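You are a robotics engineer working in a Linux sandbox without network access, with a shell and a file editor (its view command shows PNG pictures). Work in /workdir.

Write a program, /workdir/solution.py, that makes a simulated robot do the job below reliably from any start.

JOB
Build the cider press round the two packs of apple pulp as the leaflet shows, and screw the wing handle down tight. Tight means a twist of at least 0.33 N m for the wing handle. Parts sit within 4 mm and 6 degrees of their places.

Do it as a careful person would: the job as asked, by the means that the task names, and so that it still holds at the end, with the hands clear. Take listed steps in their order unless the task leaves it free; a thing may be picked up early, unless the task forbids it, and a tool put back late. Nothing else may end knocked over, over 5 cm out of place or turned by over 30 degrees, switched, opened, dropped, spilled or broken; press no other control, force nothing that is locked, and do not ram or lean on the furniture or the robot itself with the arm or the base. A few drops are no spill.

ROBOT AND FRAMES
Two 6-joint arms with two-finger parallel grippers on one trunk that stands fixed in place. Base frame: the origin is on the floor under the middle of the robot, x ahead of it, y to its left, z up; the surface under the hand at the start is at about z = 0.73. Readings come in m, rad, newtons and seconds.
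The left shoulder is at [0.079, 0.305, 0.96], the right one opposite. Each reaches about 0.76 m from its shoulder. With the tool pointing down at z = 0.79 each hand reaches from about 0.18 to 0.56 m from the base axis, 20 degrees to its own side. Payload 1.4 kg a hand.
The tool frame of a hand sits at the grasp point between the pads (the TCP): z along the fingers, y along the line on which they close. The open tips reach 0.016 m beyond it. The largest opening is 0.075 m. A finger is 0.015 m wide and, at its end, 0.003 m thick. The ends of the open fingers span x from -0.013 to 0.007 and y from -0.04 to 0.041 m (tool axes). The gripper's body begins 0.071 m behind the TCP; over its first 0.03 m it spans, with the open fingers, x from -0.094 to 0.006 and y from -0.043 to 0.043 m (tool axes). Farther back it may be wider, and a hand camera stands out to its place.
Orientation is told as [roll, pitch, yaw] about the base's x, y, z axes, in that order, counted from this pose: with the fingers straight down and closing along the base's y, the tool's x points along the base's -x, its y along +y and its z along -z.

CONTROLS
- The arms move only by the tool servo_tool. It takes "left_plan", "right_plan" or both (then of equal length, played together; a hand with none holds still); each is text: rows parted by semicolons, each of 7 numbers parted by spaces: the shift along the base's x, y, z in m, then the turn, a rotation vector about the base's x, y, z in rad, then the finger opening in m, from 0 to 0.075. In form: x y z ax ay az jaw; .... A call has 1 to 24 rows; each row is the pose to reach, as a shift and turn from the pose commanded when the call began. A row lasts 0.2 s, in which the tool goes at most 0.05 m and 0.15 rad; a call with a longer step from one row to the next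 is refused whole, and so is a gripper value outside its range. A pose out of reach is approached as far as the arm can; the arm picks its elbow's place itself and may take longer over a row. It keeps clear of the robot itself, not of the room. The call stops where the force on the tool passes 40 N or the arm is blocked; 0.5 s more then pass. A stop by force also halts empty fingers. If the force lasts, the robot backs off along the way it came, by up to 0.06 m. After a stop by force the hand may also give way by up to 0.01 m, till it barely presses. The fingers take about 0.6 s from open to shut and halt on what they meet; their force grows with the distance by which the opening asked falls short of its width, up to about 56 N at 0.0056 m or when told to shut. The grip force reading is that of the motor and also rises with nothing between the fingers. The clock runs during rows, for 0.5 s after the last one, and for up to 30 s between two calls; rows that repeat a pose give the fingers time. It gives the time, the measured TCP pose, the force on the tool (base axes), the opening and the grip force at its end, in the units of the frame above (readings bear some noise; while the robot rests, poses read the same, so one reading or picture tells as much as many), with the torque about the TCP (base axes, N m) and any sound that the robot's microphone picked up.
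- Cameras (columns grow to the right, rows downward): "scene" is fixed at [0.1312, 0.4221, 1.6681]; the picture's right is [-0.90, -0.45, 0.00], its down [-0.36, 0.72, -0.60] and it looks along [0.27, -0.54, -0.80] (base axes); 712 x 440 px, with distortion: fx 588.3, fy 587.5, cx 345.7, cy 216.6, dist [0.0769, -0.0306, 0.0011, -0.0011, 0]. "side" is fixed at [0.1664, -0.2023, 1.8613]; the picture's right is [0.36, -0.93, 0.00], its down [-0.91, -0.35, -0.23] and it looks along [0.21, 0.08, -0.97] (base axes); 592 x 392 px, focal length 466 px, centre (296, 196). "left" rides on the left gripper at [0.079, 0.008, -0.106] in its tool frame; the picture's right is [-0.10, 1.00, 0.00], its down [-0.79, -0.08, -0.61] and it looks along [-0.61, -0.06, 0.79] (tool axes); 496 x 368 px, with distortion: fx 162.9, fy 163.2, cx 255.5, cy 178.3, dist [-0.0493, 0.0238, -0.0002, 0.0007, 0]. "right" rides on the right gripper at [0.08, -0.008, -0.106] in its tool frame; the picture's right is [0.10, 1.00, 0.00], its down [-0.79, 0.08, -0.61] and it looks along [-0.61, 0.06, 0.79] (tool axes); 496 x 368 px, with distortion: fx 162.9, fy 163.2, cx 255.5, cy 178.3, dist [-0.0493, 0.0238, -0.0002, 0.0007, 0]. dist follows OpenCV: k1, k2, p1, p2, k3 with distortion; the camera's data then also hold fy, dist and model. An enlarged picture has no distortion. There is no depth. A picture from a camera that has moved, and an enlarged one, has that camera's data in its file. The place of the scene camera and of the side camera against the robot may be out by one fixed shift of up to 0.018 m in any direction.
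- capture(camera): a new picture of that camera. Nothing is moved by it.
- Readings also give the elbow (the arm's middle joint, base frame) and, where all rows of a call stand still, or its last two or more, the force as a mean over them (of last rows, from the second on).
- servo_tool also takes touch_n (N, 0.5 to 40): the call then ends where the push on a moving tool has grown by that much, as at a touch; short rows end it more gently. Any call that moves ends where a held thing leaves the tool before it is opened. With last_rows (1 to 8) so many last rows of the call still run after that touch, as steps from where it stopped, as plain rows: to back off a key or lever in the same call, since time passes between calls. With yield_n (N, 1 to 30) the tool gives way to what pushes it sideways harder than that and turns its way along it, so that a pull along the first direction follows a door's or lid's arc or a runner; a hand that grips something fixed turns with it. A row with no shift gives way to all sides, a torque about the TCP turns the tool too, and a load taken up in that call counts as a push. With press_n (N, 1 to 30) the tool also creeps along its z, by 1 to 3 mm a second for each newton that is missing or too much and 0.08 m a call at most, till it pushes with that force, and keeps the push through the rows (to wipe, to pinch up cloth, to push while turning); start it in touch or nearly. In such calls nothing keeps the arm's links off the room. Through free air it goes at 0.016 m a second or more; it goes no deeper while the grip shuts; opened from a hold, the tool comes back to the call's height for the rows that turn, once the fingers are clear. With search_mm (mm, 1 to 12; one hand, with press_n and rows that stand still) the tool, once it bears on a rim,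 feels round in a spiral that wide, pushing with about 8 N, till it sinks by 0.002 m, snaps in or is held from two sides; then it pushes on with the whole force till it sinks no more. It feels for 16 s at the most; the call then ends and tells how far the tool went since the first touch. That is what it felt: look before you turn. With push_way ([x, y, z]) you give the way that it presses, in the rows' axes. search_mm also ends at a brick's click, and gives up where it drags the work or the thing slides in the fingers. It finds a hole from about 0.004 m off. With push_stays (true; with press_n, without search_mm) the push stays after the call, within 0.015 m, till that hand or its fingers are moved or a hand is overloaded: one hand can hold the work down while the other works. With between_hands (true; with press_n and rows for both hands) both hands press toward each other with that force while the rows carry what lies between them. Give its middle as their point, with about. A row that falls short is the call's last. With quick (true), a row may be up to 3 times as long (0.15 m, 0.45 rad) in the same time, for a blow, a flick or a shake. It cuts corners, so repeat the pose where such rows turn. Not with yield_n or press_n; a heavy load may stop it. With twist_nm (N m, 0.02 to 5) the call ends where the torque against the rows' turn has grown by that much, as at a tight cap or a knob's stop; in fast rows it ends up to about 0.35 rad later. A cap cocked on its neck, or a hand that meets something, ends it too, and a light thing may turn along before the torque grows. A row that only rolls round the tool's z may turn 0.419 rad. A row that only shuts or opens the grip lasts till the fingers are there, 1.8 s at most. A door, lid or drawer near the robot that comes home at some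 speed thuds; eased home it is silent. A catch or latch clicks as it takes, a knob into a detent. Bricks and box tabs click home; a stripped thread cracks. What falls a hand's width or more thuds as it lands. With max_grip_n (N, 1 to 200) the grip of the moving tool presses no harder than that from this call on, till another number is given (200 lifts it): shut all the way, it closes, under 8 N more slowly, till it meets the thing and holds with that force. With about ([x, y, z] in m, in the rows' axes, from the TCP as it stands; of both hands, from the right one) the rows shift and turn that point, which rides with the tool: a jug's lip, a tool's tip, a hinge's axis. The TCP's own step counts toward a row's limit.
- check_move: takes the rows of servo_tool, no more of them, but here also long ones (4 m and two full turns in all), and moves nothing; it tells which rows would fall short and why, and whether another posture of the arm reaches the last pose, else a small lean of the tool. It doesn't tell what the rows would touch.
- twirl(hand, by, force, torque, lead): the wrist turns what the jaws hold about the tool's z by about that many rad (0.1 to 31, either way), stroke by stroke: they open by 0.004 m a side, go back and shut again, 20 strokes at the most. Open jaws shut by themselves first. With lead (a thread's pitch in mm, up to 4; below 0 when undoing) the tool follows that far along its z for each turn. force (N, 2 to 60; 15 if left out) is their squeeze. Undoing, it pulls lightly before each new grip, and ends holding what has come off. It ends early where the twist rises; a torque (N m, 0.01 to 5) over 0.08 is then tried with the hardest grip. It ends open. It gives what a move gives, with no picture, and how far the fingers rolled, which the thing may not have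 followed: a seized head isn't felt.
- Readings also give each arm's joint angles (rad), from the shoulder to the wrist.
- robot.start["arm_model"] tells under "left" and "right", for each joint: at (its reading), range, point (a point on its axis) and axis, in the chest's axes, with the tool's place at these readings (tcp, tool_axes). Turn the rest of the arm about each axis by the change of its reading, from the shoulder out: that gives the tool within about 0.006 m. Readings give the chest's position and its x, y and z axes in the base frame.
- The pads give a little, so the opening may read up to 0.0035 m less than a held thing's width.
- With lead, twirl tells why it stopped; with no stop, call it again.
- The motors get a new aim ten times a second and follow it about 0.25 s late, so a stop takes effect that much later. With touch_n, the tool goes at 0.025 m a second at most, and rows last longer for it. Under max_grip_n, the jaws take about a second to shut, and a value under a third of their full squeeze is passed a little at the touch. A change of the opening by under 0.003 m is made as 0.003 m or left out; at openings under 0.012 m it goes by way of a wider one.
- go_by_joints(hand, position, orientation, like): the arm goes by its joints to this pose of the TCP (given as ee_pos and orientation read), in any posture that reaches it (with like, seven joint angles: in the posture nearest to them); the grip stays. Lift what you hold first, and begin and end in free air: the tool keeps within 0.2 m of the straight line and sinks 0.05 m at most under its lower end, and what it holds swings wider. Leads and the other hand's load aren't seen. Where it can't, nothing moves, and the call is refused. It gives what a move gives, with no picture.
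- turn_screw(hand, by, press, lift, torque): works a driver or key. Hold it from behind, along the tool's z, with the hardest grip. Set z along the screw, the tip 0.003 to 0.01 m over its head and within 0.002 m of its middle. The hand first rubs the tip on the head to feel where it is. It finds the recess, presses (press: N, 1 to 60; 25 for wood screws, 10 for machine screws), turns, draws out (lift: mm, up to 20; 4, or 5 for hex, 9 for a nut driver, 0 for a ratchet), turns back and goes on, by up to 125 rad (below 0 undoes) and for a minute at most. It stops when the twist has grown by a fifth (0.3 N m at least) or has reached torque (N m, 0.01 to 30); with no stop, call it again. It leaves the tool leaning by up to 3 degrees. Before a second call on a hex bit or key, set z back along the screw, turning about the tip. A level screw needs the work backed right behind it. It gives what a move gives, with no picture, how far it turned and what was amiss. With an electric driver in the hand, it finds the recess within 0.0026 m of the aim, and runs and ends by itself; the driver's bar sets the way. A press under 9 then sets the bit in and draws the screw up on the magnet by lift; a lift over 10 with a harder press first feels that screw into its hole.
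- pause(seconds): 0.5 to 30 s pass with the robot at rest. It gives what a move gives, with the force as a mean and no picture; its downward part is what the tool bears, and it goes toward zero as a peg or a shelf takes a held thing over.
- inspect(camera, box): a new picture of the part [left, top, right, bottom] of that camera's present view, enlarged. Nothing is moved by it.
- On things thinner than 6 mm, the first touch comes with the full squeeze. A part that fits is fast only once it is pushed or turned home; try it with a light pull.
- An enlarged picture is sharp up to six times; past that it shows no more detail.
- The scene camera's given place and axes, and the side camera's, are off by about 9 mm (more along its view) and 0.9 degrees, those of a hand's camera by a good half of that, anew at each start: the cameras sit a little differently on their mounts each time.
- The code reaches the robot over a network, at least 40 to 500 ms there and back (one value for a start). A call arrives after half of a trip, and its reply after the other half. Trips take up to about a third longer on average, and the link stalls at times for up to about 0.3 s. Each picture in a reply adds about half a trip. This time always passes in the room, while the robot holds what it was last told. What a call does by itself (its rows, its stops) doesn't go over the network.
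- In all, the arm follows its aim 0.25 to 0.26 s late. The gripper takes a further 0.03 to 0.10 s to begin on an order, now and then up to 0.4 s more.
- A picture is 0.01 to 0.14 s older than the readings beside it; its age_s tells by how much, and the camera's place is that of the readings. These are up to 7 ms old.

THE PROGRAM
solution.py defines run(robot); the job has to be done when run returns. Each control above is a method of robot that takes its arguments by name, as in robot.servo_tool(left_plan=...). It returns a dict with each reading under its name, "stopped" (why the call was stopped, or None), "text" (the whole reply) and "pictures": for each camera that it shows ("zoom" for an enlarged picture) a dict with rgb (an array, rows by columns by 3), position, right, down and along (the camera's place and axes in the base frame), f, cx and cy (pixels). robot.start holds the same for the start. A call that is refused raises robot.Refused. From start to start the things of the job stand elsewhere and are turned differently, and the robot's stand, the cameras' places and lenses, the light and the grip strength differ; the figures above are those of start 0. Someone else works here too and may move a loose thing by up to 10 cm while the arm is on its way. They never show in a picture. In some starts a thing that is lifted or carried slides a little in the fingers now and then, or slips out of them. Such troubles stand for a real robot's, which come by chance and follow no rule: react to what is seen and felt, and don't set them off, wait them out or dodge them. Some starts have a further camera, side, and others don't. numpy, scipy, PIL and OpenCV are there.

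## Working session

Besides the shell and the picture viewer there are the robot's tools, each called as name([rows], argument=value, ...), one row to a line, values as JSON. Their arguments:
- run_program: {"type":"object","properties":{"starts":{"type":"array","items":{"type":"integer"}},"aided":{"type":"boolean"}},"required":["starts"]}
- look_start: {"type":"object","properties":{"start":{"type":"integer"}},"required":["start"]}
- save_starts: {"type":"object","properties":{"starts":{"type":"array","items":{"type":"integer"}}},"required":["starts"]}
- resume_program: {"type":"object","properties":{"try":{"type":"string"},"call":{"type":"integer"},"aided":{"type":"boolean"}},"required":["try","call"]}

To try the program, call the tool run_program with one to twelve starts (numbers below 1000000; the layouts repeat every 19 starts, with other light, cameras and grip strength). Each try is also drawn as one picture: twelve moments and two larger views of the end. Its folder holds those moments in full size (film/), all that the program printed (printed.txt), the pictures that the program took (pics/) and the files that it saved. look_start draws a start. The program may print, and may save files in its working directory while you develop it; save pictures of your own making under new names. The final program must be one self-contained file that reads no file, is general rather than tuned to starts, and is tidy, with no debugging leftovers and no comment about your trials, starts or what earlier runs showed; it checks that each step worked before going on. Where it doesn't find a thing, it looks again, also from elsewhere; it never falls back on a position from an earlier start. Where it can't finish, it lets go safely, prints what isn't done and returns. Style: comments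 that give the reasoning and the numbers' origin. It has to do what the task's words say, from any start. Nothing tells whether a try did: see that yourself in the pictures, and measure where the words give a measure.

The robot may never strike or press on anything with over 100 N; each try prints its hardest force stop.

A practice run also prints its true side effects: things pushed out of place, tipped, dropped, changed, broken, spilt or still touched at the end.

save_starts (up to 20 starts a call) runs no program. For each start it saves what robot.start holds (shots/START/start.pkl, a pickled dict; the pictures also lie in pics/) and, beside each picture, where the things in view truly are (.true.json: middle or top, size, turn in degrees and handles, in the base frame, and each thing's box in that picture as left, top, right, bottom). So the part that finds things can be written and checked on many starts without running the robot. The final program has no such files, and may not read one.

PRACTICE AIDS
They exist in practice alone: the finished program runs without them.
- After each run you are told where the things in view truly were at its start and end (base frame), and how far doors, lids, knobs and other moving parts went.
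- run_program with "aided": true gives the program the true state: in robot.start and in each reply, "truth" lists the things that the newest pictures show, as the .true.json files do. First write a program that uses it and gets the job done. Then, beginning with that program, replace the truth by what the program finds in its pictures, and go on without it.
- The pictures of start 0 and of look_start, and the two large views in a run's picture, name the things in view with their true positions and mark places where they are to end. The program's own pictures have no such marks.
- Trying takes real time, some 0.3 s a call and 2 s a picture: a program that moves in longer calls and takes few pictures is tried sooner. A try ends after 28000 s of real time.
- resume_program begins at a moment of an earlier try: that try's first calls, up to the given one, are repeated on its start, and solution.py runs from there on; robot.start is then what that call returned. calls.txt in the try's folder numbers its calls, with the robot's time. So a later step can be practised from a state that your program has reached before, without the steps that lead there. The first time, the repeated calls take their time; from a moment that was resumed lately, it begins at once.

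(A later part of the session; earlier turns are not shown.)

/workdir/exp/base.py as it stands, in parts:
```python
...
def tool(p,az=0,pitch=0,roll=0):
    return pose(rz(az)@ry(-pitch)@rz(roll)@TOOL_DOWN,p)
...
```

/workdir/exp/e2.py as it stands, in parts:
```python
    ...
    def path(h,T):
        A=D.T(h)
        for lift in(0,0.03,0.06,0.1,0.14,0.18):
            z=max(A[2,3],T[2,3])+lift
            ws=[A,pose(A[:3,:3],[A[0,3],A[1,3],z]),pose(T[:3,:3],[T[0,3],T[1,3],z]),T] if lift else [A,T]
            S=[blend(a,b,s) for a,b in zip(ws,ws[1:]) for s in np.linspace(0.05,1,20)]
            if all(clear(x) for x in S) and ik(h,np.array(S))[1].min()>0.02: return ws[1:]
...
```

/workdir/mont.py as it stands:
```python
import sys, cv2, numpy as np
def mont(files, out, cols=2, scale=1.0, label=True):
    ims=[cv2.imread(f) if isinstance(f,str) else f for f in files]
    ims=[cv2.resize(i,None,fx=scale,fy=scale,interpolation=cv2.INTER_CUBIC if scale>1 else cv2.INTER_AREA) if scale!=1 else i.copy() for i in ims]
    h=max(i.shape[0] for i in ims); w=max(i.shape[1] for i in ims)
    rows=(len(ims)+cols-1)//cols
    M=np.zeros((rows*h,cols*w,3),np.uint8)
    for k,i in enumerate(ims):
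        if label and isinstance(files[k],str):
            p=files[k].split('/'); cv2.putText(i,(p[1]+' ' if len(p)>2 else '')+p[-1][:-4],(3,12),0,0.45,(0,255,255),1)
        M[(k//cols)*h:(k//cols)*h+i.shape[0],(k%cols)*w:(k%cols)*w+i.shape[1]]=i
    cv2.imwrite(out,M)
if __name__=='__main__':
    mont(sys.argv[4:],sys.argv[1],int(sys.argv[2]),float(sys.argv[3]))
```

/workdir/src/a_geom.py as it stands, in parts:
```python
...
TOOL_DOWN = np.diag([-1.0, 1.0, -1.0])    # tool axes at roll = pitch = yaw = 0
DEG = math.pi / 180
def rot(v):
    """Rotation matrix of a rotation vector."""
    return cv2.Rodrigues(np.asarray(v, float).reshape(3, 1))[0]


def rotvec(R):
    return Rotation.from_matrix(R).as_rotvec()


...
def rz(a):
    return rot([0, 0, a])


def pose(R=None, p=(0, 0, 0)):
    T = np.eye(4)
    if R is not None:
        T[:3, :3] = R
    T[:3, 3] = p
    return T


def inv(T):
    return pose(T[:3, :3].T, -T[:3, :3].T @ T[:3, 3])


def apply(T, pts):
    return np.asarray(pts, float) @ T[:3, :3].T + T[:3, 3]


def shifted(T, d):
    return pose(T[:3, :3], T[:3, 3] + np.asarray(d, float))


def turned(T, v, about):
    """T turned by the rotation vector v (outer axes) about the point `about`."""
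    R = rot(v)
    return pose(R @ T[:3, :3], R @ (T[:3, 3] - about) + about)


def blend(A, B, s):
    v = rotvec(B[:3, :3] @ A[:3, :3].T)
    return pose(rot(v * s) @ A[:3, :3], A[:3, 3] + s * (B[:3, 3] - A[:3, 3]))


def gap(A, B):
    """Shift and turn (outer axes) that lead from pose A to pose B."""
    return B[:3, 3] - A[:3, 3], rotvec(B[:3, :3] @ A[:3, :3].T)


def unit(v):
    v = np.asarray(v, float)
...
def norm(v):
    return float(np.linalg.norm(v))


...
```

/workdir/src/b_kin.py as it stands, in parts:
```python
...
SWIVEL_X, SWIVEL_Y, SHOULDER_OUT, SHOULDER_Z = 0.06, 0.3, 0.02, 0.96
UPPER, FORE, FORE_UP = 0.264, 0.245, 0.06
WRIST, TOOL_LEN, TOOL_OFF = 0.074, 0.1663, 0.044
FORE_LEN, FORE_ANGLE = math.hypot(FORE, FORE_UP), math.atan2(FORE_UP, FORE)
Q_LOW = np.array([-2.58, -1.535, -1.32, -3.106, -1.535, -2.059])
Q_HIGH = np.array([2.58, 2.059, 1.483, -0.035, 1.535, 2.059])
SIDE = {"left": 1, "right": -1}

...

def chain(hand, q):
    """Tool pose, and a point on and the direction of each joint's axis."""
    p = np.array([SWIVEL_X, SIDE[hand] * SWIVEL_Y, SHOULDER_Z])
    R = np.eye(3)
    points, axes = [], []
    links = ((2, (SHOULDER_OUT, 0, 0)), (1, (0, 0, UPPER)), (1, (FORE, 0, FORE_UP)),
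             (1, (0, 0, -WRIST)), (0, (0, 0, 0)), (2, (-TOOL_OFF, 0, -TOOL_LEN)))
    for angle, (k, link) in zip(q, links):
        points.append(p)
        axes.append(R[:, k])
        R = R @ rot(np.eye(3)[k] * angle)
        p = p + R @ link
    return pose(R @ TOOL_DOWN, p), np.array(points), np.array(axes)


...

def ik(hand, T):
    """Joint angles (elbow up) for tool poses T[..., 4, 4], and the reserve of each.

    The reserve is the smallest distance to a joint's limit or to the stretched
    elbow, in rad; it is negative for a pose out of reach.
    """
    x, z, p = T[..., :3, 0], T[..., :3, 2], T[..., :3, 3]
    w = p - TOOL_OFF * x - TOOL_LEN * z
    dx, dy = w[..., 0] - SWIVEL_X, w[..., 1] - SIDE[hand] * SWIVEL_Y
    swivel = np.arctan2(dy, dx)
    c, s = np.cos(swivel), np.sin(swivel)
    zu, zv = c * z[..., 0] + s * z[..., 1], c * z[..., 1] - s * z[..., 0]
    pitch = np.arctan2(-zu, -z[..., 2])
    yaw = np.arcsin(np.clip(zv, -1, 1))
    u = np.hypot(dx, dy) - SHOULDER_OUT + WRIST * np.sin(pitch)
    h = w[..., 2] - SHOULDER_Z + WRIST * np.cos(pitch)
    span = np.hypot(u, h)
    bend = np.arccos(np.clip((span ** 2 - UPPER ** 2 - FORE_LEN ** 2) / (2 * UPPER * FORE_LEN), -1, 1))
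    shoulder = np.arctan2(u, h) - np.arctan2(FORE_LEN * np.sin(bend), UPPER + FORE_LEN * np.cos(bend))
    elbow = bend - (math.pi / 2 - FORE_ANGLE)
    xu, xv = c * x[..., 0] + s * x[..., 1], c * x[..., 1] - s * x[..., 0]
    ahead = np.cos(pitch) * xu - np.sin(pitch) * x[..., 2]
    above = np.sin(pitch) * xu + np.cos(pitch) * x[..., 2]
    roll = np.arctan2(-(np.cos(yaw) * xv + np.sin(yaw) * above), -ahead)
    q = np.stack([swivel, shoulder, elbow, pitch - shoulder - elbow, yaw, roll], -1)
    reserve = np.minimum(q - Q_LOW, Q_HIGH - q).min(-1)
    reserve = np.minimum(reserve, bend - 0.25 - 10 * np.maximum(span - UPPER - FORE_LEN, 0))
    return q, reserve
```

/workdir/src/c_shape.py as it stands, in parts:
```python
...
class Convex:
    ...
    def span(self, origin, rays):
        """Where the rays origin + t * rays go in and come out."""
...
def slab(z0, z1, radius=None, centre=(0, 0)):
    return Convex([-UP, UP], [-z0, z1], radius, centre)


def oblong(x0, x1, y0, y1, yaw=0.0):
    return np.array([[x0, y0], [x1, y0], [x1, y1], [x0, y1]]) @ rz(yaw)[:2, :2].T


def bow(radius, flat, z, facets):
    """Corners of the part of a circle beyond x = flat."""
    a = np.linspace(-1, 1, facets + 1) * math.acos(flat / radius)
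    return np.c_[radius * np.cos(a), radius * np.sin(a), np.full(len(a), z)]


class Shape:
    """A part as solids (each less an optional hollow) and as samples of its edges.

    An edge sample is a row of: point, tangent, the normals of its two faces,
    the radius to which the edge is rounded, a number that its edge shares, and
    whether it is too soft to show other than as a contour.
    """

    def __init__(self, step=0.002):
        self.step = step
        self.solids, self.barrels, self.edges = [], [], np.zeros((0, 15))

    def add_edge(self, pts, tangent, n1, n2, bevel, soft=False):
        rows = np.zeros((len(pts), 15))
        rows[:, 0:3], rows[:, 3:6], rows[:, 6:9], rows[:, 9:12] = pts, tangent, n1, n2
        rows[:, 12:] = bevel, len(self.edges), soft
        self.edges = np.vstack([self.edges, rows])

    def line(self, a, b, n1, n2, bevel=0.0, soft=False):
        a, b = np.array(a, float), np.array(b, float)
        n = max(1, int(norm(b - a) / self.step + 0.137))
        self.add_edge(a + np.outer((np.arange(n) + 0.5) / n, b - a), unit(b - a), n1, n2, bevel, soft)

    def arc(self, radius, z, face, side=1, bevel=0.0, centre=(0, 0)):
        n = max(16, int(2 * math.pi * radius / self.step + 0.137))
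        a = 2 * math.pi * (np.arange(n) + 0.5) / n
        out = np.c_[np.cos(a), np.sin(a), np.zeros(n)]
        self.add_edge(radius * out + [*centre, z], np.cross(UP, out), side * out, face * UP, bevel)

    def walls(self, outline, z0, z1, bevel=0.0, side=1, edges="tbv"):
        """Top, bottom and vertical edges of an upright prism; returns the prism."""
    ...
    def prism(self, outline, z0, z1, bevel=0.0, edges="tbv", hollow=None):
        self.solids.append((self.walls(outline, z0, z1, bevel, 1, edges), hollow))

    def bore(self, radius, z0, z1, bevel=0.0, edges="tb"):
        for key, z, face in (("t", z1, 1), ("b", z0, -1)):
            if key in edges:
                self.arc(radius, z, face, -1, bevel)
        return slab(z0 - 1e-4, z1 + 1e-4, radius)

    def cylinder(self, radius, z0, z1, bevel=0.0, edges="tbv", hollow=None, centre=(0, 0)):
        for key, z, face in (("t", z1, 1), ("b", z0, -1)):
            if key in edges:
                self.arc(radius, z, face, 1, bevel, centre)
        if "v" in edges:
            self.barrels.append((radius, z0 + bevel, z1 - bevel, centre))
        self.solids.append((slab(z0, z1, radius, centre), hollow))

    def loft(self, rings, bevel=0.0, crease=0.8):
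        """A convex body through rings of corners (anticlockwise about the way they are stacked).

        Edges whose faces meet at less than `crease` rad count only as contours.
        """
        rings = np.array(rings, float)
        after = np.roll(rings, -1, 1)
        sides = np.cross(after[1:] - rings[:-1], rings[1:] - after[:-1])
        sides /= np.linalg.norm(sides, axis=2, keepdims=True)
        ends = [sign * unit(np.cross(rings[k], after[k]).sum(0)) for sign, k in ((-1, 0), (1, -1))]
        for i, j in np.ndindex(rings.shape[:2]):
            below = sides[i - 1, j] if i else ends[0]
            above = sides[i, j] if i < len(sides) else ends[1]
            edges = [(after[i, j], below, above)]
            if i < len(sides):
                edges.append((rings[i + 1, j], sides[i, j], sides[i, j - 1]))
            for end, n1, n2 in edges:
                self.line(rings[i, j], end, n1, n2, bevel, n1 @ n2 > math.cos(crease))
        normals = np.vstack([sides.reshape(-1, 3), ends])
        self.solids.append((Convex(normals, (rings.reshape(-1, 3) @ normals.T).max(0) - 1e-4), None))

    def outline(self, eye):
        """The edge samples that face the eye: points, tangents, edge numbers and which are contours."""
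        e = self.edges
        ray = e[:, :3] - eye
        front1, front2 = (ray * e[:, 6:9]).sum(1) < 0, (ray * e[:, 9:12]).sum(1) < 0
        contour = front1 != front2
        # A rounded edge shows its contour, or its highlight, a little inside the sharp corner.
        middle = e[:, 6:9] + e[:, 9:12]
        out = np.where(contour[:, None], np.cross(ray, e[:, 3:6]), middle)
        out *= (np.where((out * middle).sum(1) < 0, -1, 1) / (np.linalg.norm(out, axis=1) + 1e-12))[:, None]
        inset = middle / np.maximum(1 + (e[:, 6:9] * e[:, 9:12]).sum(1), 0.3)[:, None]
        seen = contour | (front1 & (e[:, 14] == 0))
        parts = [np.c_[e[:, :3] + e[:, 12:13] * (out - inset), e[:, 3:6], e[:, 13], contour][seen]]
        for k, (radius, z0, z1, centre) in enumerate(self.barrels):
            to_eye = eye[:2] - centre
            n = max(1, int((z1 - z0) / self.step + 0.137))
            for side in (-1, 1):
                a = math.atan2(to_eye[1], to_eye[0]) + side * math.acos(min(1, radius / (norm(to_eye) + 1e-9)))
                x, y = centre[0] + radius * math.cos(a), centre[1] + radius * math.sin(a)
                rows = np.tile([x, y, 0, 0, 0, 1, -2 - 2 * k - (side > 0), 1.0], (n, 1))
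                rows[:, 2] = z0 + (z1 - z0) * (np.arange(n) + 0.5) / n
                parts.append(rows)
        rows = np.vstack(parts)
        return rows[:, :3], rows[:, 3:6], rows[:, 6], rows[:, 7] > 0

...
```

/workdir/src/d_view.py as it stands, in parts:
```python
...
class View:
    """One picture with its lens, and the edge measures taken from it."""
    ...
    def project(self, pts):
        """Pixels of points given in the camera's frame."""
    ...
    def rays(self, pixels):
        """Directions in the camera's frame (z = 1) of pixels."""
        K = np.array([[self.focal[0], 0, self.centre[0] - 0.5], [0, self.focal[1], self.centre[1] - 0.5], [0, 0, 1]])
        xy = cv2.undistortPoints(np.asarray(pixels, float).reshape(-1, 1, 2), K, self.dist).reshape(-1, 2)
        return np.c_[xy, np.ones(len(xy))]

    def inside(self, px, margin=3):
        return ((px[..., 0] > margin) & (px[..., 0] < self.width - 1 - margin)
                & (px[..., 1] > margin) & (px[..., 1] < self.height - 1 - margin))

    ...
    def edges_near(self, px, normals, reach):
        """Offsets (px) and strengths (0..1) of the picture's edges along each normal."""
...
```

```bash
cd /workdir; python3 - <<'E'
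s=open('src/c_shape.py').read()
a=s.index('    def outline(self, eye):'); 
new='''    def done(self):
        """Work out the bounding box and the points by which contact is tested."""
        pts = [self.edges[:, :3]]
        for radius, z0, z1, centre in self.barrels:
            n = max(6, int(2 * math.pi * radius / 0.012))
            a, z = np.meshgrid(2 * math.pi * np.arange(n) / n, np.arange(z0, z1, 0.005))
            pts.append(np.c_[radius * np.cos(a.ravel()) + centre[0], radius * np.sin(a.ravel()) + centre[1], z.ravel()])
        pts = np.vstack(pts)
        self.low, self.high = pts.min(0), pts.max(0)
        self.middle, self.radius = (self.low + self.high) / 2, norm(self.high - self.low) / 2
        self.corners = np.array([np.where(k, self.high, self.low) for k in np.ndindex(2, 2, 2)])
        self.points = pts[np.unique(np.round(pts / max(0.004, self.step)), axis=0, return_index=True)[1]]
        return self

    def outline(self, eye):
        """The edge samples that face the eye: points, tangents, edge numbers, the points before rounding."""
        e = self.edges
        ray = e[:, :3] - eye
        front1, front2 = (ray * e[:, 6:9]).sum(1) < 0, (ray * e[:, 9:12]).sum(1) < 0
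        contour = front1 != front2
        # A rounded edge shows its contour, or its highlight, a little inside the sharp corner.
        middle = e[:, 6:9] + e[:, 9:12]
        out = np.where(contour[:, None], np.cross(ray, e[:, 3:6]), middle)
        out *= (np.where((out * middle).sum(1) < 0, -1, 1) / (np.linalg.norm(out, axis=1) + 1e-12))[:, None]
        inset = middle / np.maximum(1 + (e[:, 6:9] * e[:, 9:12]).sum(1), 0.3)[:, None]
        seen = (contour & (e[:, 14] < 2)) | (front1 & (e[:, 14] == 0))
        parts = [np.c_[e[:, :3] + e[:, 12:13] * (out - inset), e[:, 3:6], e[:, 13], e[:, :3]][seen]]
        for k, (radius, z0, z1, centre) in enumerate(self.barrels):
            to_eye = eye[:2] - centre
            n = max(1, int((z1 - z0) / self.step + 0.137))
            for side in (-1, 1):
                a = math.atan2(to_eye[1], to_eye[0]) + side * math.acos(min(1, radius / (norm(to_eye) + 1e-9)))
                x, y = centre[0] + radius * math.cos(a), centre[1] + radius * math.sin(a)
                rows = np.tile([x, y, 0, 0, 0, 1, -100.0 * (2 * k + 1 + (side > 0)), x, y, 0], (n, 1))
                rows[:, 2] = rows[:, 9] = z0 + (z1 - z0) * (np.arange(n) + 0.5) / n
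                parts.append(rows)
        rows = np.vstack(parts)
        return rows[:, :3], rows[:, 3:6], rows[:, 6], rows[:, 7:]

    def depth(self, origin, rays, graze=0.0):
        """First t at which each of the unit rays is inside the part for longer than `graze`."""
        first = np.full(len(rays), 1e9)
        to_middle = self.middle - origin
        near = np.nonzero(to_middle @ to_middle - (rays @ to_middle) ** 2 < self.radius ** 2)[0]
        for solid, hollow in self.solids if len(near) else ():
            enter, leave = solid.span(origin, rays[near])
            enter = np.maximum(enter, 0)
            if hollow is not None:
                h0, h1 = hollow.span(origin, rays[near])
                enter = np.where((h0 <= enter + graze) & (h1 > enter), h1, enter)
            first[near] = np.where(leave - enter > graze, np.minimum(first[near], enter), first[near])
        return first

    def distance(self, pts):
        d = np.full(pts.shape[:-1], 1e9)
        for solid, hollow in self.solids:
            ds = solid.distance(pts)
            d = np.minimum(d, ds if hollow is None else np.maximum(ds, -hollow.distance(pts)))
        return d


def clearance(a, poses_a, b, poses_b, cap):
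    """The gap between two shapes, up to `cap`, for each pair of poses [n, 4, 4] or [4, 4]."""
    a_in_b = (inv(poses_b) @ poses_a).reshape(-1, 4, 4)
    gaps = np.full(len(a_in_b), cap)
    sides = ((a, b, a_in_b), (b, a, inv(a_in_b)))
    near = np.ones(len(gaps), bool)
    for one, other, T in sides:
        box = apply(T, one.corners)
        near &= ((box.min(1) < other.high + cap) & (box.max(1) > other.low - cap)).all(1)
    near = np.nonzero(near)[0]
    for chunk in np.array_split(near, len(near) // 200 + 1) if len(near) else ():
        for one, other, T in sides:
            pts = apply(T[chunk], one.points)
            k, j = np.nonzero(((pts > other.low - cap) & (pts < other.high + cap)).all(2))
            np.minimum.at(gaps, chunk[k], other.distance(pts[k, j]))
    return gaps


'''
s=s[:a]+new
s=s.replace('''    the radius to which the edge is rounded, a number that its edge shares, and
    whether it is too soft to show other than as a contour.''','''    the radius to which the edge is rounded, its running number, and how it
    shows: 0 always, 1 only as a contour, 2 never.''')
s=s.replace('''    def add_edge(self, pts, tangent, n1, n2, bevel, soft=False):
        rows = np.zeros((len(pts), 15))
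        rows[:, 0:3], rows[:, 3:6], rows[:, 6:9], rows[:, 9:12] = pts, tangent, n1, n2
        rows[:, 12:] = bevel, len(self.edges), soft
''','''    def add_edge(self, pts, tangent, n1, n2, bevel, soft=0):
        rows = np.zeros((len(pts), 15))
        rows[:, 0:3], rows[:, 3:6], rows[:, 6:9], rows[:, 9:12] = pts, tangent, n1, n2
        # Samples share a number, and so their errors, in stretches of about 20 mm.
        stretch = np.arange(len(pts)) * max(1, round(len(pts) * self.step / 0.02)) // len(pts)
        rows[:, 12], rows[:, 13], rows[:, 14] = bevel, len(self.edges) + stretch, soft
''').replace('bevel=0.0, soft=False):\n        a, b','bevel=0.0, soft=0):\n        a, b')
s=s.replace('''    the radius to which the edge is rounded, its running number, and how it''','''    the radius to which the edge is rounded, the number of its stretch, and how it''')
s=s.replace("(rings.reshape(-1, 3) @ normals.T).max(0) - 1e-4)","(rings.reshape(-1, 3) @ normals.T).max(0))")
open('src/c_shape.py','w').write(s)
s=open('src/a_geom.py').read()
s=s.replace('''def inv(T):
    return pose(T[:3, :3].T, -T[:3, :3].T @ T[:3, 3])


def apply(T, pts):
    return np.asarray(pts, float) @ T[:3, :3].T + T[:3, 3]
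''','''def inv(T):
    out = T.copy()
    out[..., :3, :3] = np.swapaxes(T[..., :3, :3], -1, -2)
    out[..., :3, 3] = -np.einsum("...ji,...j->...i", T[..., :3, :3], T[..., :3, 3])
    return out


def apply(T, pts):
    """Points moved by one pose, or by each of a stack of poses."""
    shift = T[:3, 3] if T.ndim == 2 else T[:, None, :3, 3]
    return np.asarray(pts, float) @ np.swapaxes(T[..., :3, :3], -1, -2) + shift


def nudged(T, twist):
    """T shifted and turned by a small twist along and about its own axes."""
    return T @ pose(rot(twist[3:]), twist[:3])


def twist_of(T):
    return np.r_[T[:3, 3], rotvec(T[:3, :3])]


def adjoint(T):
    """Carries a twist from the frame T into the outer frame."""
    A = np.zeros((6, 6))
    A[:3, :3] = A[3:, 3:] = T[:3, :3]
    A[:3, 3:] = np.cross(T[:3, 3], T[:3, :3].T).T
    return A
''')
open('src/a_geom.py','w').write(s)
s=open('src/b_kin.py').read()
a=s.index('def chain'); b=s.index('def ik')
s=s[:a]+'''def links(hand, q):
    """Frames [..., 7, 4, 4] of the six joints, each after its turn, and of the tool."""
    q = np.asarray(q, float)
    T = pose(None, [SWIVEL_X, SIDE[hand] * SWIVEL_Y, SHOULDER_Z])
    frames = []
    for n, (k, link) in enumerate(zip(JOINT_AXES, LINKS)):
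        i, j = (k + 1) % 3, (k + 2) % 3
        turn = np.tile(np.eye(4), q.shape[:-1] + (1, 1))
        turn[..., i, i] = turn[..., j, j] = np.cos(q[..., n])
        turn[..., j, i], turn[..., i, j] = np.sin(q[..., n]), -np.sin(q[..., n])
        frames.append(T @ turn)
        T = frames[-1] @ pose(None, link)
    return np.stack(frames + [T @ pose(TOOL_DOWN)], -3)


def fk(hand, q):
    return links(hand, q)[..., 6, :, :]


def joint_twists(hand, q):
    """The twist (base frame, about its origin) of the tool for a unit turn of each joint, as columns."""
    frames = links(hand, q)
    axes = frames[np.arange(6), :3, JOINT_AXES]
    return np.c_[np.cross(frames[:6, :3, 3], axes), axes].T


'''+s[b:]
s=s.replace('SIDE = {','''JOINT_AXES = [2, 1, 1, 1, 0, 2]
LINKS = [(SHOULDER_OUT, 0, 0), (0, 0, UPPER), (FORE, 0, FORE_UP), (0, 0, -WRIST), (0, 0, 0), (-TOOL_OFF, 0, -TOOL_LEN)]
SIDE = {''')
s=s.replace('def ik(hand, T):','def ik(hand, T, bias=np.zeros(6)):')
s=s.replace('''    The reserve is the smallest distance to a joint's limit or to the stretched
    elbow, in rad; it is negative for a pose out of reach.''','''    The reserve is the smallest distance to a joint's limit or to the stretched
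    elbow, in rad; it is negative for a pose out of reach. The limits hold for
    the motors' readings, which are short of the true angles by `bias`.''')
s=s.replace('''    reserve = np.minimum(q - Q_LOW, Q_HIGH - q).min(-1)
    reserve = np.minimum(reserve, bend - 0.25 - 10 * np.maximum(span - UPPER - FORE_LEN, 0))''','''    reserve = np.minimum(q - bias - Q_LOW, Q_HIGH - q + bias).min(-1)
    reserve = np.minimum(reserve, bend - bias[2] - 0.25 - 10 * np.maximum(span - UPPER - FORE_LEN, 0))''')
open('src/b_kin.py','w').write(s)
E
cat > src/e_parts.py <<'E'
# --------------------------------------------------------------------- parts
# All sizes are in metres and come from fitting these outlines to close pictures
# of the parts. Each part's frame has z up as it is fitted in the press, with its
# origin in the bottom face; round parts, packs and plates have it on their axis.
TABLE_Z, BOARD = 0.73, 0.009
SLOT_R, SLOT_TOP, PAN_FLOOR, SPINDLE_TOP = 0.0615, 0.0475, 0.028, 0.2178
STAVE = np.array([0.011, 0.042, 0.115])
PACK_R, PACK_FLAT, PACK_H = 0.0482, 0.0082, 0.094
PLATE_H, BLOCK_H, COLLAR_H, WING_H = 0.037, 0.024, 0.014, 0.030


def pan_shape():
    """The spindle is the z axis, the spout points along -x and the rib runs along y."""
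    s = Shape(0.003)
    s.arc(0.1005, 0.0452, 1, -1, 0.001)
    s.cylinder(0.107, 0.0295, 0.0452, 0.001, hollow=slab(PAN_FLOOR + 0.002, 1, 0.1005))
    s.cylinder(0.006, PAN_FLOOR, SPINDLE_TOP, 0.003, edges="tv")
    for k in range(8):
        a = (k + 0.5) * math.pi / 4
        slot = s.walls(oblong(0.0555, 0.0675, -0.022, 0.022, a), PAN_FLOOR, SLOT_TOP + 1e-5, 0.0006, -1, "t")
        s.prism(oblong(0.053, 0.071, -0.0245, 0.0245, a), PAN_FLOOR, SLOT_TOP, 0.0006, "t", slot)
    for a in (0, math.pi):
        s.prism(oblong(-0.004, 0.004, 0.007, 0.052, a), PAN_FLOOR, 0.041, 0.0008, "t")
    gutter = s.walls(oblong(-0.1314, -0.1, -0.012, 0.012), 0.025, 0.0377, 0.0008, -1, "")
    s.prism(oblong(-0.1313, -0.1, -0.0153, 0.0153), 0.022, 0.0376, 0.0008, "tbv", gutter)
    for k in range(4):
        a = (k + 0.5) * math.pi / 2
        s.cylinder(0.0135, 0, 0.029, 0, "b", centre=(0.099 * math.cos(a), 0.099 * math.sin(a)))
    return s.done()


def box_shape(x0, x1, y0, y1, z0, z1, bevel=0.0, step=0.002):
    s = Shape(step)
    s.prism(oblong(x0, x1, y0, y1), z0, z1, bevel)
    return s.done()


def stave_shape():
    return box_shape(-STAVE[0] / 2, STAVE[0] / 2, -STAVE[1] / 2, STAVE[1] / 2, 0, STAVE[2], 0.0008)


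def pack_shape():
    s = Shape(0.003)
    rings = ((0.0025, 0), (0, 0.008), (0, PACK_H - 0.008), (0.0025, PACK_H))
    s.loft([bow(PACK_R - inset, PACK_FLAT + inset, z, 10) for inset, z in rings])
    return s.done()


def hoop_shape():
    s = Shape(0.003)
    s.cylinder(0.0765, 0, 0.0187, 0.001, hollow=s.bore(0.0555, 0.0157, 0.0187, 0.0003))
    for a in (0, math.pi):
        s.prism(oblong(-0.0155, 0.0155, 0.0634, 0.0687, a), 0.0187, 0.041, 0.0012)
    return s.done()


def plate_shape():
    s = Shape()
    s.loft([bow(0.0515, 0.0078, z, 12) for z in (0, 0.0132)], 0.0003)
    s.prism(oblong(0.0212, 0.0368, -0.0298, 0.0298), 0.0132, PLATE_H, 0.001)
    return s.done()


def block_shape():
    s = Shape()
    s.prism(oblong(-0.046, 0.046, -0.018, 0.018), 0, BLOCK_H, 0.0003, hollow=s.bore(0.0069, 0, BLOCK_H))
    return s.done()


def collar_shape():
    s = Shape()
    s.cylinder(0.019, 0, COLLAR_H, 0.0007, hollow=s.bore(0.0066, 0, COLLAR_H, 0.0007))
    return s.done()


def wing_shape():
    s = Shape()
    s.cylinder(0.015, 0, WING_H, 0.0007, hollow=s.bore(0.0061, 0, WING_H, 0.0005))
    for a in (0, math.pi):
        s.prism(oblong(-0.0055, 0.0055, 0.012, 0.0485, a), 0.013, WING_H, 0.0025)
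    return s.done()


def rack_shape():
    """A board with four grooves across x, each for two staves; the origin is amid the staves, on the table."""
    s = Shape(0.004)
    s.prism(oblong(-0.1906, 0.112, -0.1153, 0.1153), 0, BOARD, 0.0005, "t")
    for x in (np.arange(4) - 1.5) * 0.055:
        for side in (-0.0109, 0.0109):
            s.prism(oblong(x + side - 0.0046, x + side + 0.0046, -0.08, 0.08), BOARD, 0.0316, 0.0005, "t")
    return s.done()


def finger_shape():
    """The finger on the tool's +y side, with its pad in the plane y = 0."""
    s = Shape()
    #          z     back   front  thickness (mm)
    layers = [(-60, -90, 8.5, 22), (-45, -86, 7.8, 19), (-35, -60, 7.3, 15.3), (-24, -42, 6.8, 11.2),
              (-12, -30, 6.3, 7.5), (9, -12, 5.3, 3.6), (16, -6, 5, 2.5)]
    rings = [np.c_[oblong(back, front, 0, thick), np.full(4, z)] / 1000 for z, back, front, thick in layers]
    for pair in zip(rings, rings[1:]):
        s.loft(pair)
    # Where two layers meet there is no edge to be seen.
    s.edges[(np.abs(s.edges[:, 5]) < 0.01) & (s.edges[:, 2] < 0.015), 14] = 2
    return s.done()


def palm_shape():
    """The gripper's body, its motor and the camera on its stalk, in the tool's frame."""
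    s = Shape(0.006)
    s.prism(oblong(-0.092, 0.006, -0.044, 0.044), -0.084, -0.060)
    s.cylinder(0.030, -0.2, -0.084, centre=(-TOOL_OFF, 0))
    s.prism(oblong(-0.02, 0.066, -0.016, 0.016), -0.125, -0.1)
    s.prism(oblong(0.064, 0.101, -0.024, 0.024), -0.131, -0.092)
    return s.done()
E
cat > devlib.py <<'E'
import pickle,glob,json,sys,os
for _f in sorted(glob.glob('/workdir/src/*.py')): exec(compile(open(_f).read(),_f,'exec'))
from mont import mont
np.set_printoptions(precision=4,suppress=True,linewidth=170)
def loadpics(run):
    log,pics=pickle.load(open(glob.glob(f'/workdir/runs/{run}*/log.pkl')[0],'rb'))
    for p in pics: p['rgb']=cv2.imdecode(p['png'],1)
    return log,pics
def samples(v,shape,T,occ=(),idx=None):
    """T: part in camera frame"""
    eye=inv(T)[:3,3]; P,Dn,ids,sharp=shape.outline(eye)
    Pc=apply(T,P); px=v.project(Pc); t=v.project(Pc+1e-4*Dn@T[:3,:3].T)-px; L=np.linalg.norm(t,axis=1)
    n=(t/(L[:,None]+1e-12))[:,::-1]*[-1,1]
    if idx is None:
        Ps=apply(T,sharp); dist=np.linalg.norm(Ps,axis=1)
        ok=v.inside(px)&(Pc[:,2]>0.02)&(L>0.25e-4*v.focal[0]/Pc[:,2])
        for sh,To in [(shape,T)]+list(occ):
            Ti=inv(To); ok&=sh.depth(Ti[:3,3],(Ps/dist[:,None])@Ti[:3,:3].T,0.0006)>dist-0.0012
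        idx=np.nonzero(ok)[0]
    return Pc[idx],px[idx],n[idx],idx
E
python3 - <<'E'
old='''def jac(v,Pc,c):
    px=v.project(Pc); J=[]
    for k in range(6):
        e=np.eye(3)[k%3]*1e-6
        J.append((v.project(Pc+(e if k<3 else np.cross(e,Pc-c)))-px)/1e-6)
    return np.stack(J,-1)
def bump(T,d,c): return shifted(turned(T,d[3:],c),d[:3])
def match(v,px,n,sig):
    off,s=v.edges_near(px,n,int(2.5*sig+2)); w=s*np.exp(-0.5*(off/sig)**2); k=w.argmax(1); r=np.arange(len(px))
    return off[r,k],w[r,k]
def refine(v,shape,T,sigs=(6,4,3,2,1.5,1.2,1.2),occ=(),prior=(0.02,0.2)):
    for sig in sigs:
        Pc,px,n,_=samples(v,shape,T,occ)
        if len(px)<10: return T,0
        c=Pc.mean(0); J=np.einsum('nij,ni->nj',jac(v,Pc,c),n); r,w=match(v,px,n,sig)
        T=bump(T,np.linalg.solve(J.T@(J*w[:,None])/sig**2+np.diag(np.repeat(prior,3)**-2.),J.T@(w*r)/sig**2),c)
    return T,w.mean()
def draw(v,items,scale=1.0,label='',occ=(),gamma=1.0):
    im=cv2.resize((255*(v.rgb[:,:,::-1]/255.)**gamma).astype(np.uint8),None,fx=scale,fy=scale,interpolation=cv2.INTER_CUBIC)
    for k,(sh,T) in enumerate(items):
        Pc,px,n,_=samples(v,sh,T,[x for j,x in enumerate(items) if j!=k]+list(occ))
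        for p in (px+.5)*scale-.5: cv2.circle(im,(int(round(p[0]*16)),int(round(p[1]*16))),8,(0,255,0),-1,cv2.LINE_AA,4)
    cv2.putText(im,label,(3,15),0,0.6,(0,255,255),2); return im
def rectify(v,T,o,a,b,ext,res=0.0002,grid=0.01,gamma=0.7):
    """T part in camera; plane o+s*a+t*b; ext=(s0,s1,t0,t1); t upward in picture"""
    s=np.arange(ext[0],ext[1],res); t=np.arange(ext[3],ext[2],-res); S,Tt=np.meshgrid(s,t)
    P=np.array(o)+S[...,None]*np.array(a)+Tt[...,None]*np.array(b)
    im=cv2.remap(v.rgb[:,:,::-1].copy(),v.project(apply(T,P)).astype(np.float32),None,cv2.INTER_CUBIC)
    im=(255*(im/255.)**gamma).astype(np.uint8); ov=im.copy()
    for g in np.arange(np.ceil(ext[0]/grid),ext[1]/grid):
        x=int(round((g*grid-ext[0])/res)); cv2.line(ov,(x,0),(x,9999),(255,255,0),1); cv2.putText(im,'%d'%round(g*grid*1000),(x+1,10),0,0.35,(255,255,255))
    for g in np.arange(np.ceil(ext[2]/grid),ext[3]/grid):
        y=int(round((ext[3]-g*grid)/res)); cv2.line(ov,(0,y),(9999,y),(255,255,0),1); cv2.putText(im,'%d'%round(g*grid*1000),(1,y-1),0,0.35,(255,255,255))
    return cv2.addWeighted(im,0.7,ov,0.3,0)
def truth(s):
    d={}
    for f in glob.glob(f'/workdir/shots/{s}/pics/*.true.json'):
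        for t in json.load(open(f))['things']: d[(t['name'],tuple(t['centre']))]=t
    return list(d.values())
def true_pan(s):
    t=[t for t in truth(s) if 'pan' in t['name']][0]; a=(t['yaw']+90)*DEG
    return pose(rz(a),[*t['centre'][:2],0.73])@pose(None,[0.0125,0,0])
'''
open('/workdir/devlib.py','a').write(old)
E
python3 - <<'E'
import sys; sys.path.insert(0,'/workdir')
from devlib import *
log,pics=loadpics('006')
F=finger_shape(); MIR=np.diag([1,-1,1,1.]); ims=[]
for i in (0,1,2,3,4,5):
    p=pics[i];v=View(p);T=inv(v.given)@p['T'][p['cam']]; g=p['gap'][p['cam']]/2
    ims.append(draw(v,[(F,T@pose(None,[0,g,0])),(F,T@MIR@pose(None,[0,g,0]))],1.25,gamma=0.5))
mont(ims,'/tmp/a.png',2)
E
```

```text
(no output)
```

View /tmp/a.png

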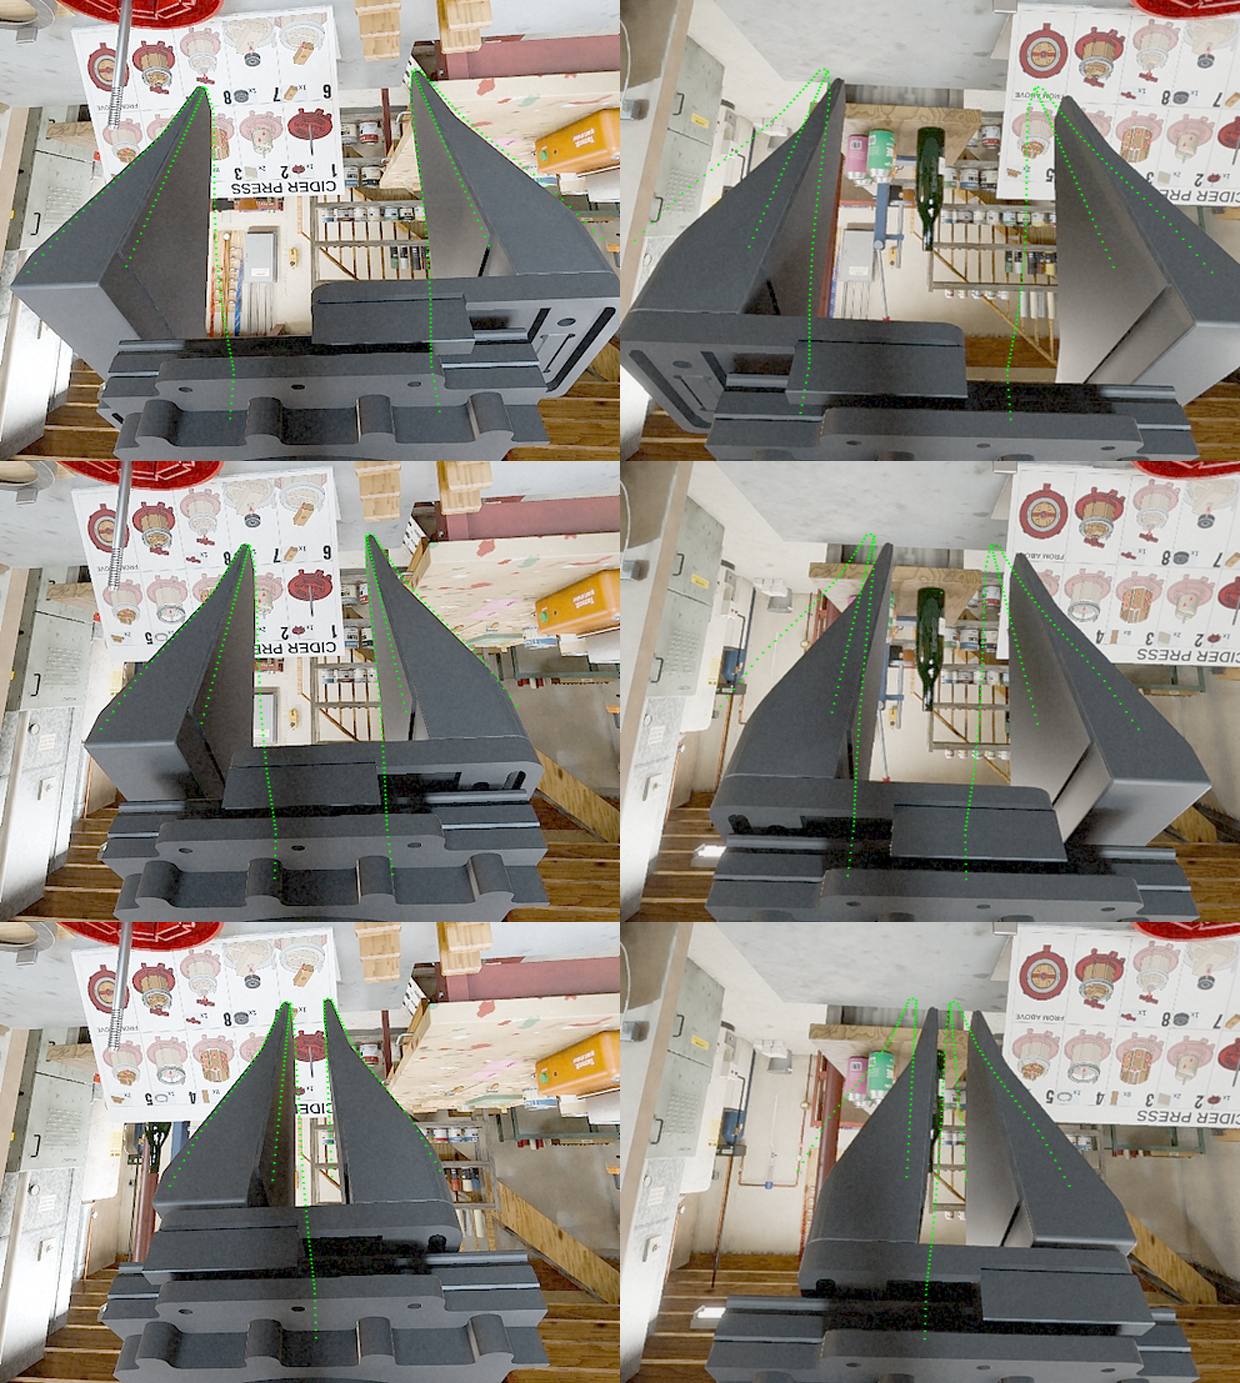

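```bash
cd /workdir; cat > /tmp/f1.py <<'E'
import sys; sys.path.insert(0,'/workdir')
from devlib import *
from scipy.optimize import least_squares
log,pics=loadpics('006')
MIR=np.diag([1,-1,1,1.])
zs=[-45,-35,-24,-12,0,9,16]
def fing(x):
    s=Shape(); th=x[:7]; bk=np.r_[-86,-60,x[7:12]]; fr=np.interp(zs,[-45,16],[x[12],5])
    rings=[np.c_[oblong(b,f,x[13],t),np.full(4,z)]/1000 for z,b,f,t in zip(zs,bk,fr,th)]
    for pair in zip(rings,rings[1:]): s.loft(pair)
    s.edges[(np.abs(s.edges[:,5])<0.01)&(s.edges[:,2]<0.015),14]=2
    s.edges[(s.edges[:,2]<-0.024)&(s.edges[:,0]<-0.01),14]=2
    return s.done()
x0=np.array([19,15.3,11.2,7.5,5,3.6,2.5,-42,-30,-19.7,-12,-6,7.8,0]); x=x0.copy()
M={'left':np.zeros(6),'right':np.array([0,-0.009,0,0,0,0])}
views=[(View(p),p) for p in pics[:6]]
# second start too
log2,pics2=loadpics('005')
for h in SIDE:
    M[h+'2']=np.zeros(6)
    for p in [p for p in pics2 if p['cam']==h and p['tag']=='pan' and p['box']][:3]:
        p=dict(p); p['key']=h+'2'; p['gap']={h:0.075}; views.append((View(p),p))
keys=list(M)
def place(v,p,m,mir): 
    h=p['cam']; C=pose(rot(m[3:]),m[:3])
    N=inv(p['T'][h])@v.given; N=pose(C[:3,:3]@N[:3,:3],N[:3,3]+m[:3])
    return inv(N)@(MIR if mir else np.eye(4))@pose(None,[0,p['gap'][h]/2,0])
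for sig in (16,12,8,6,4,3,2,2,1.5,1.5):
    F=fing(x); obs=[]
    for v,p in views:
        k=p.get('key',p['cam'])
        for mir in(0,1):
            Pc,px,n,idx=samples(v,F,place(v,p,M[k],mir),[(F,place(v,p,M[k],1-mir))])
            if len(px)<3: continue
            r,w=match(v,px,n,sig); obs.append((v,p,k,mir,idx,px+r[:,None]*n,n,w))
    def allpts(F,T):
        return F
    base=[(o[0],)+samples(o[0],F,place(o[0],o[1],M[o[2]],o[3]),idx=o[4])[:2] for o in obs]
    # local linear model: sample points as function of x by finite differences on edge rows
    def pts(F,v,T,idx): return apply(inv(T),samples(v,F,T,idx=idx)[0])
    Fd=[fing(x+1e-4*np.eye(len(x))[j]) for j in range(len(x))]
    lin=[]
    for v,p,k,mir,idx,t,n,w in obs:
        T=place(v,p,M[k],mir); P=pts(F,v,T,idx); lin.append((P,np.stack([(pts(G,v,T,idx)-P)/1e-4 for G in Fd],-1)))
    def res(z):
        dx=z[:len(x)]; out=[(x+dx-x0)/(1.5 if sig<7 else 0.01)]
        ms=z[len(x):].reshape(-1,6); out.append((ms/np.repeat([0.004,0.008],3)).ravel())
        for (v,p,k,mir,idx,t,n,w),(P,D) in zip(obs,lin):
            out.append(((v.project(apply(place(v,p,ms[keys.index(k)],mir),P+D@dx))-t)*n).sum(1)*np.sqrt(w)/sig)
        return np.concatenate(out)
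    z=least_squares(res,np.r_[np.zeros(len(x)),np.concatenate([M[k] for k in keys])],x_scale=np.r_[np.ones(len(x)),np.full(6*len(keys),0.001)]).x
    x=x+z[:len(x)]
    for i,k in enumerate(keys): M[k]=z[len(x)+6*i:][:6]
print(np.round(x,1)); print({k:np.round(m*1000,1) for k,m in M.items()}); print([round(o[-1].mean(),2) for o in obs])
F=fing(x)
mont([draw(v,[(F,place(v,p,M[p.get('key',p['cam'])],m)) for m in(0,1)],1.1,gamma=0.5) for v,p in [views[i] for i in (0,1,2,3,6,9)]],'/tmp/a.png',3)
E
python3 /tmp/f1.py
```

```text
[ 17.8  14.3  10.3   6.7   5.3   4.2   3.2 -37.8 -27.7 -20.2 -12.1  -6.    9.4   0.6]
{'left': array([ -0.2,  -0.7,  -2.3,  -0.1,  13.6, -13.9]), 'right': array([-1.7, -6. ,  6. ,  8.9,  7.3,  6.6]), 'left2': array([ -5.8,  -0.1,   0.8,  -9.3, -14.2,  -6.5]), 'right2': array([ 1.6, -1.5, -1. ,  5.3,  5.6,  0.7])}
[np.float32(0.77), np.float32(0.75), np.float32(0.72), np.float32(0.69), np.float32(0.72), np.float32(0.73), np.float32(0.69), np.float32(0.69), np.float32(0.72), np.float32(0.62), np.float32(0.62), np.float32(0.62), np.float32(0.66), np.float32(0.7), np.float32(0.75), np.float32(0.75), np.float32(0.63), np.float32(0.04), np.float32(0.69), np.float32(0.58), np.float32(0.74), np.float32(0.71), np.float32(0.68), np.float32(0.47)]
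```

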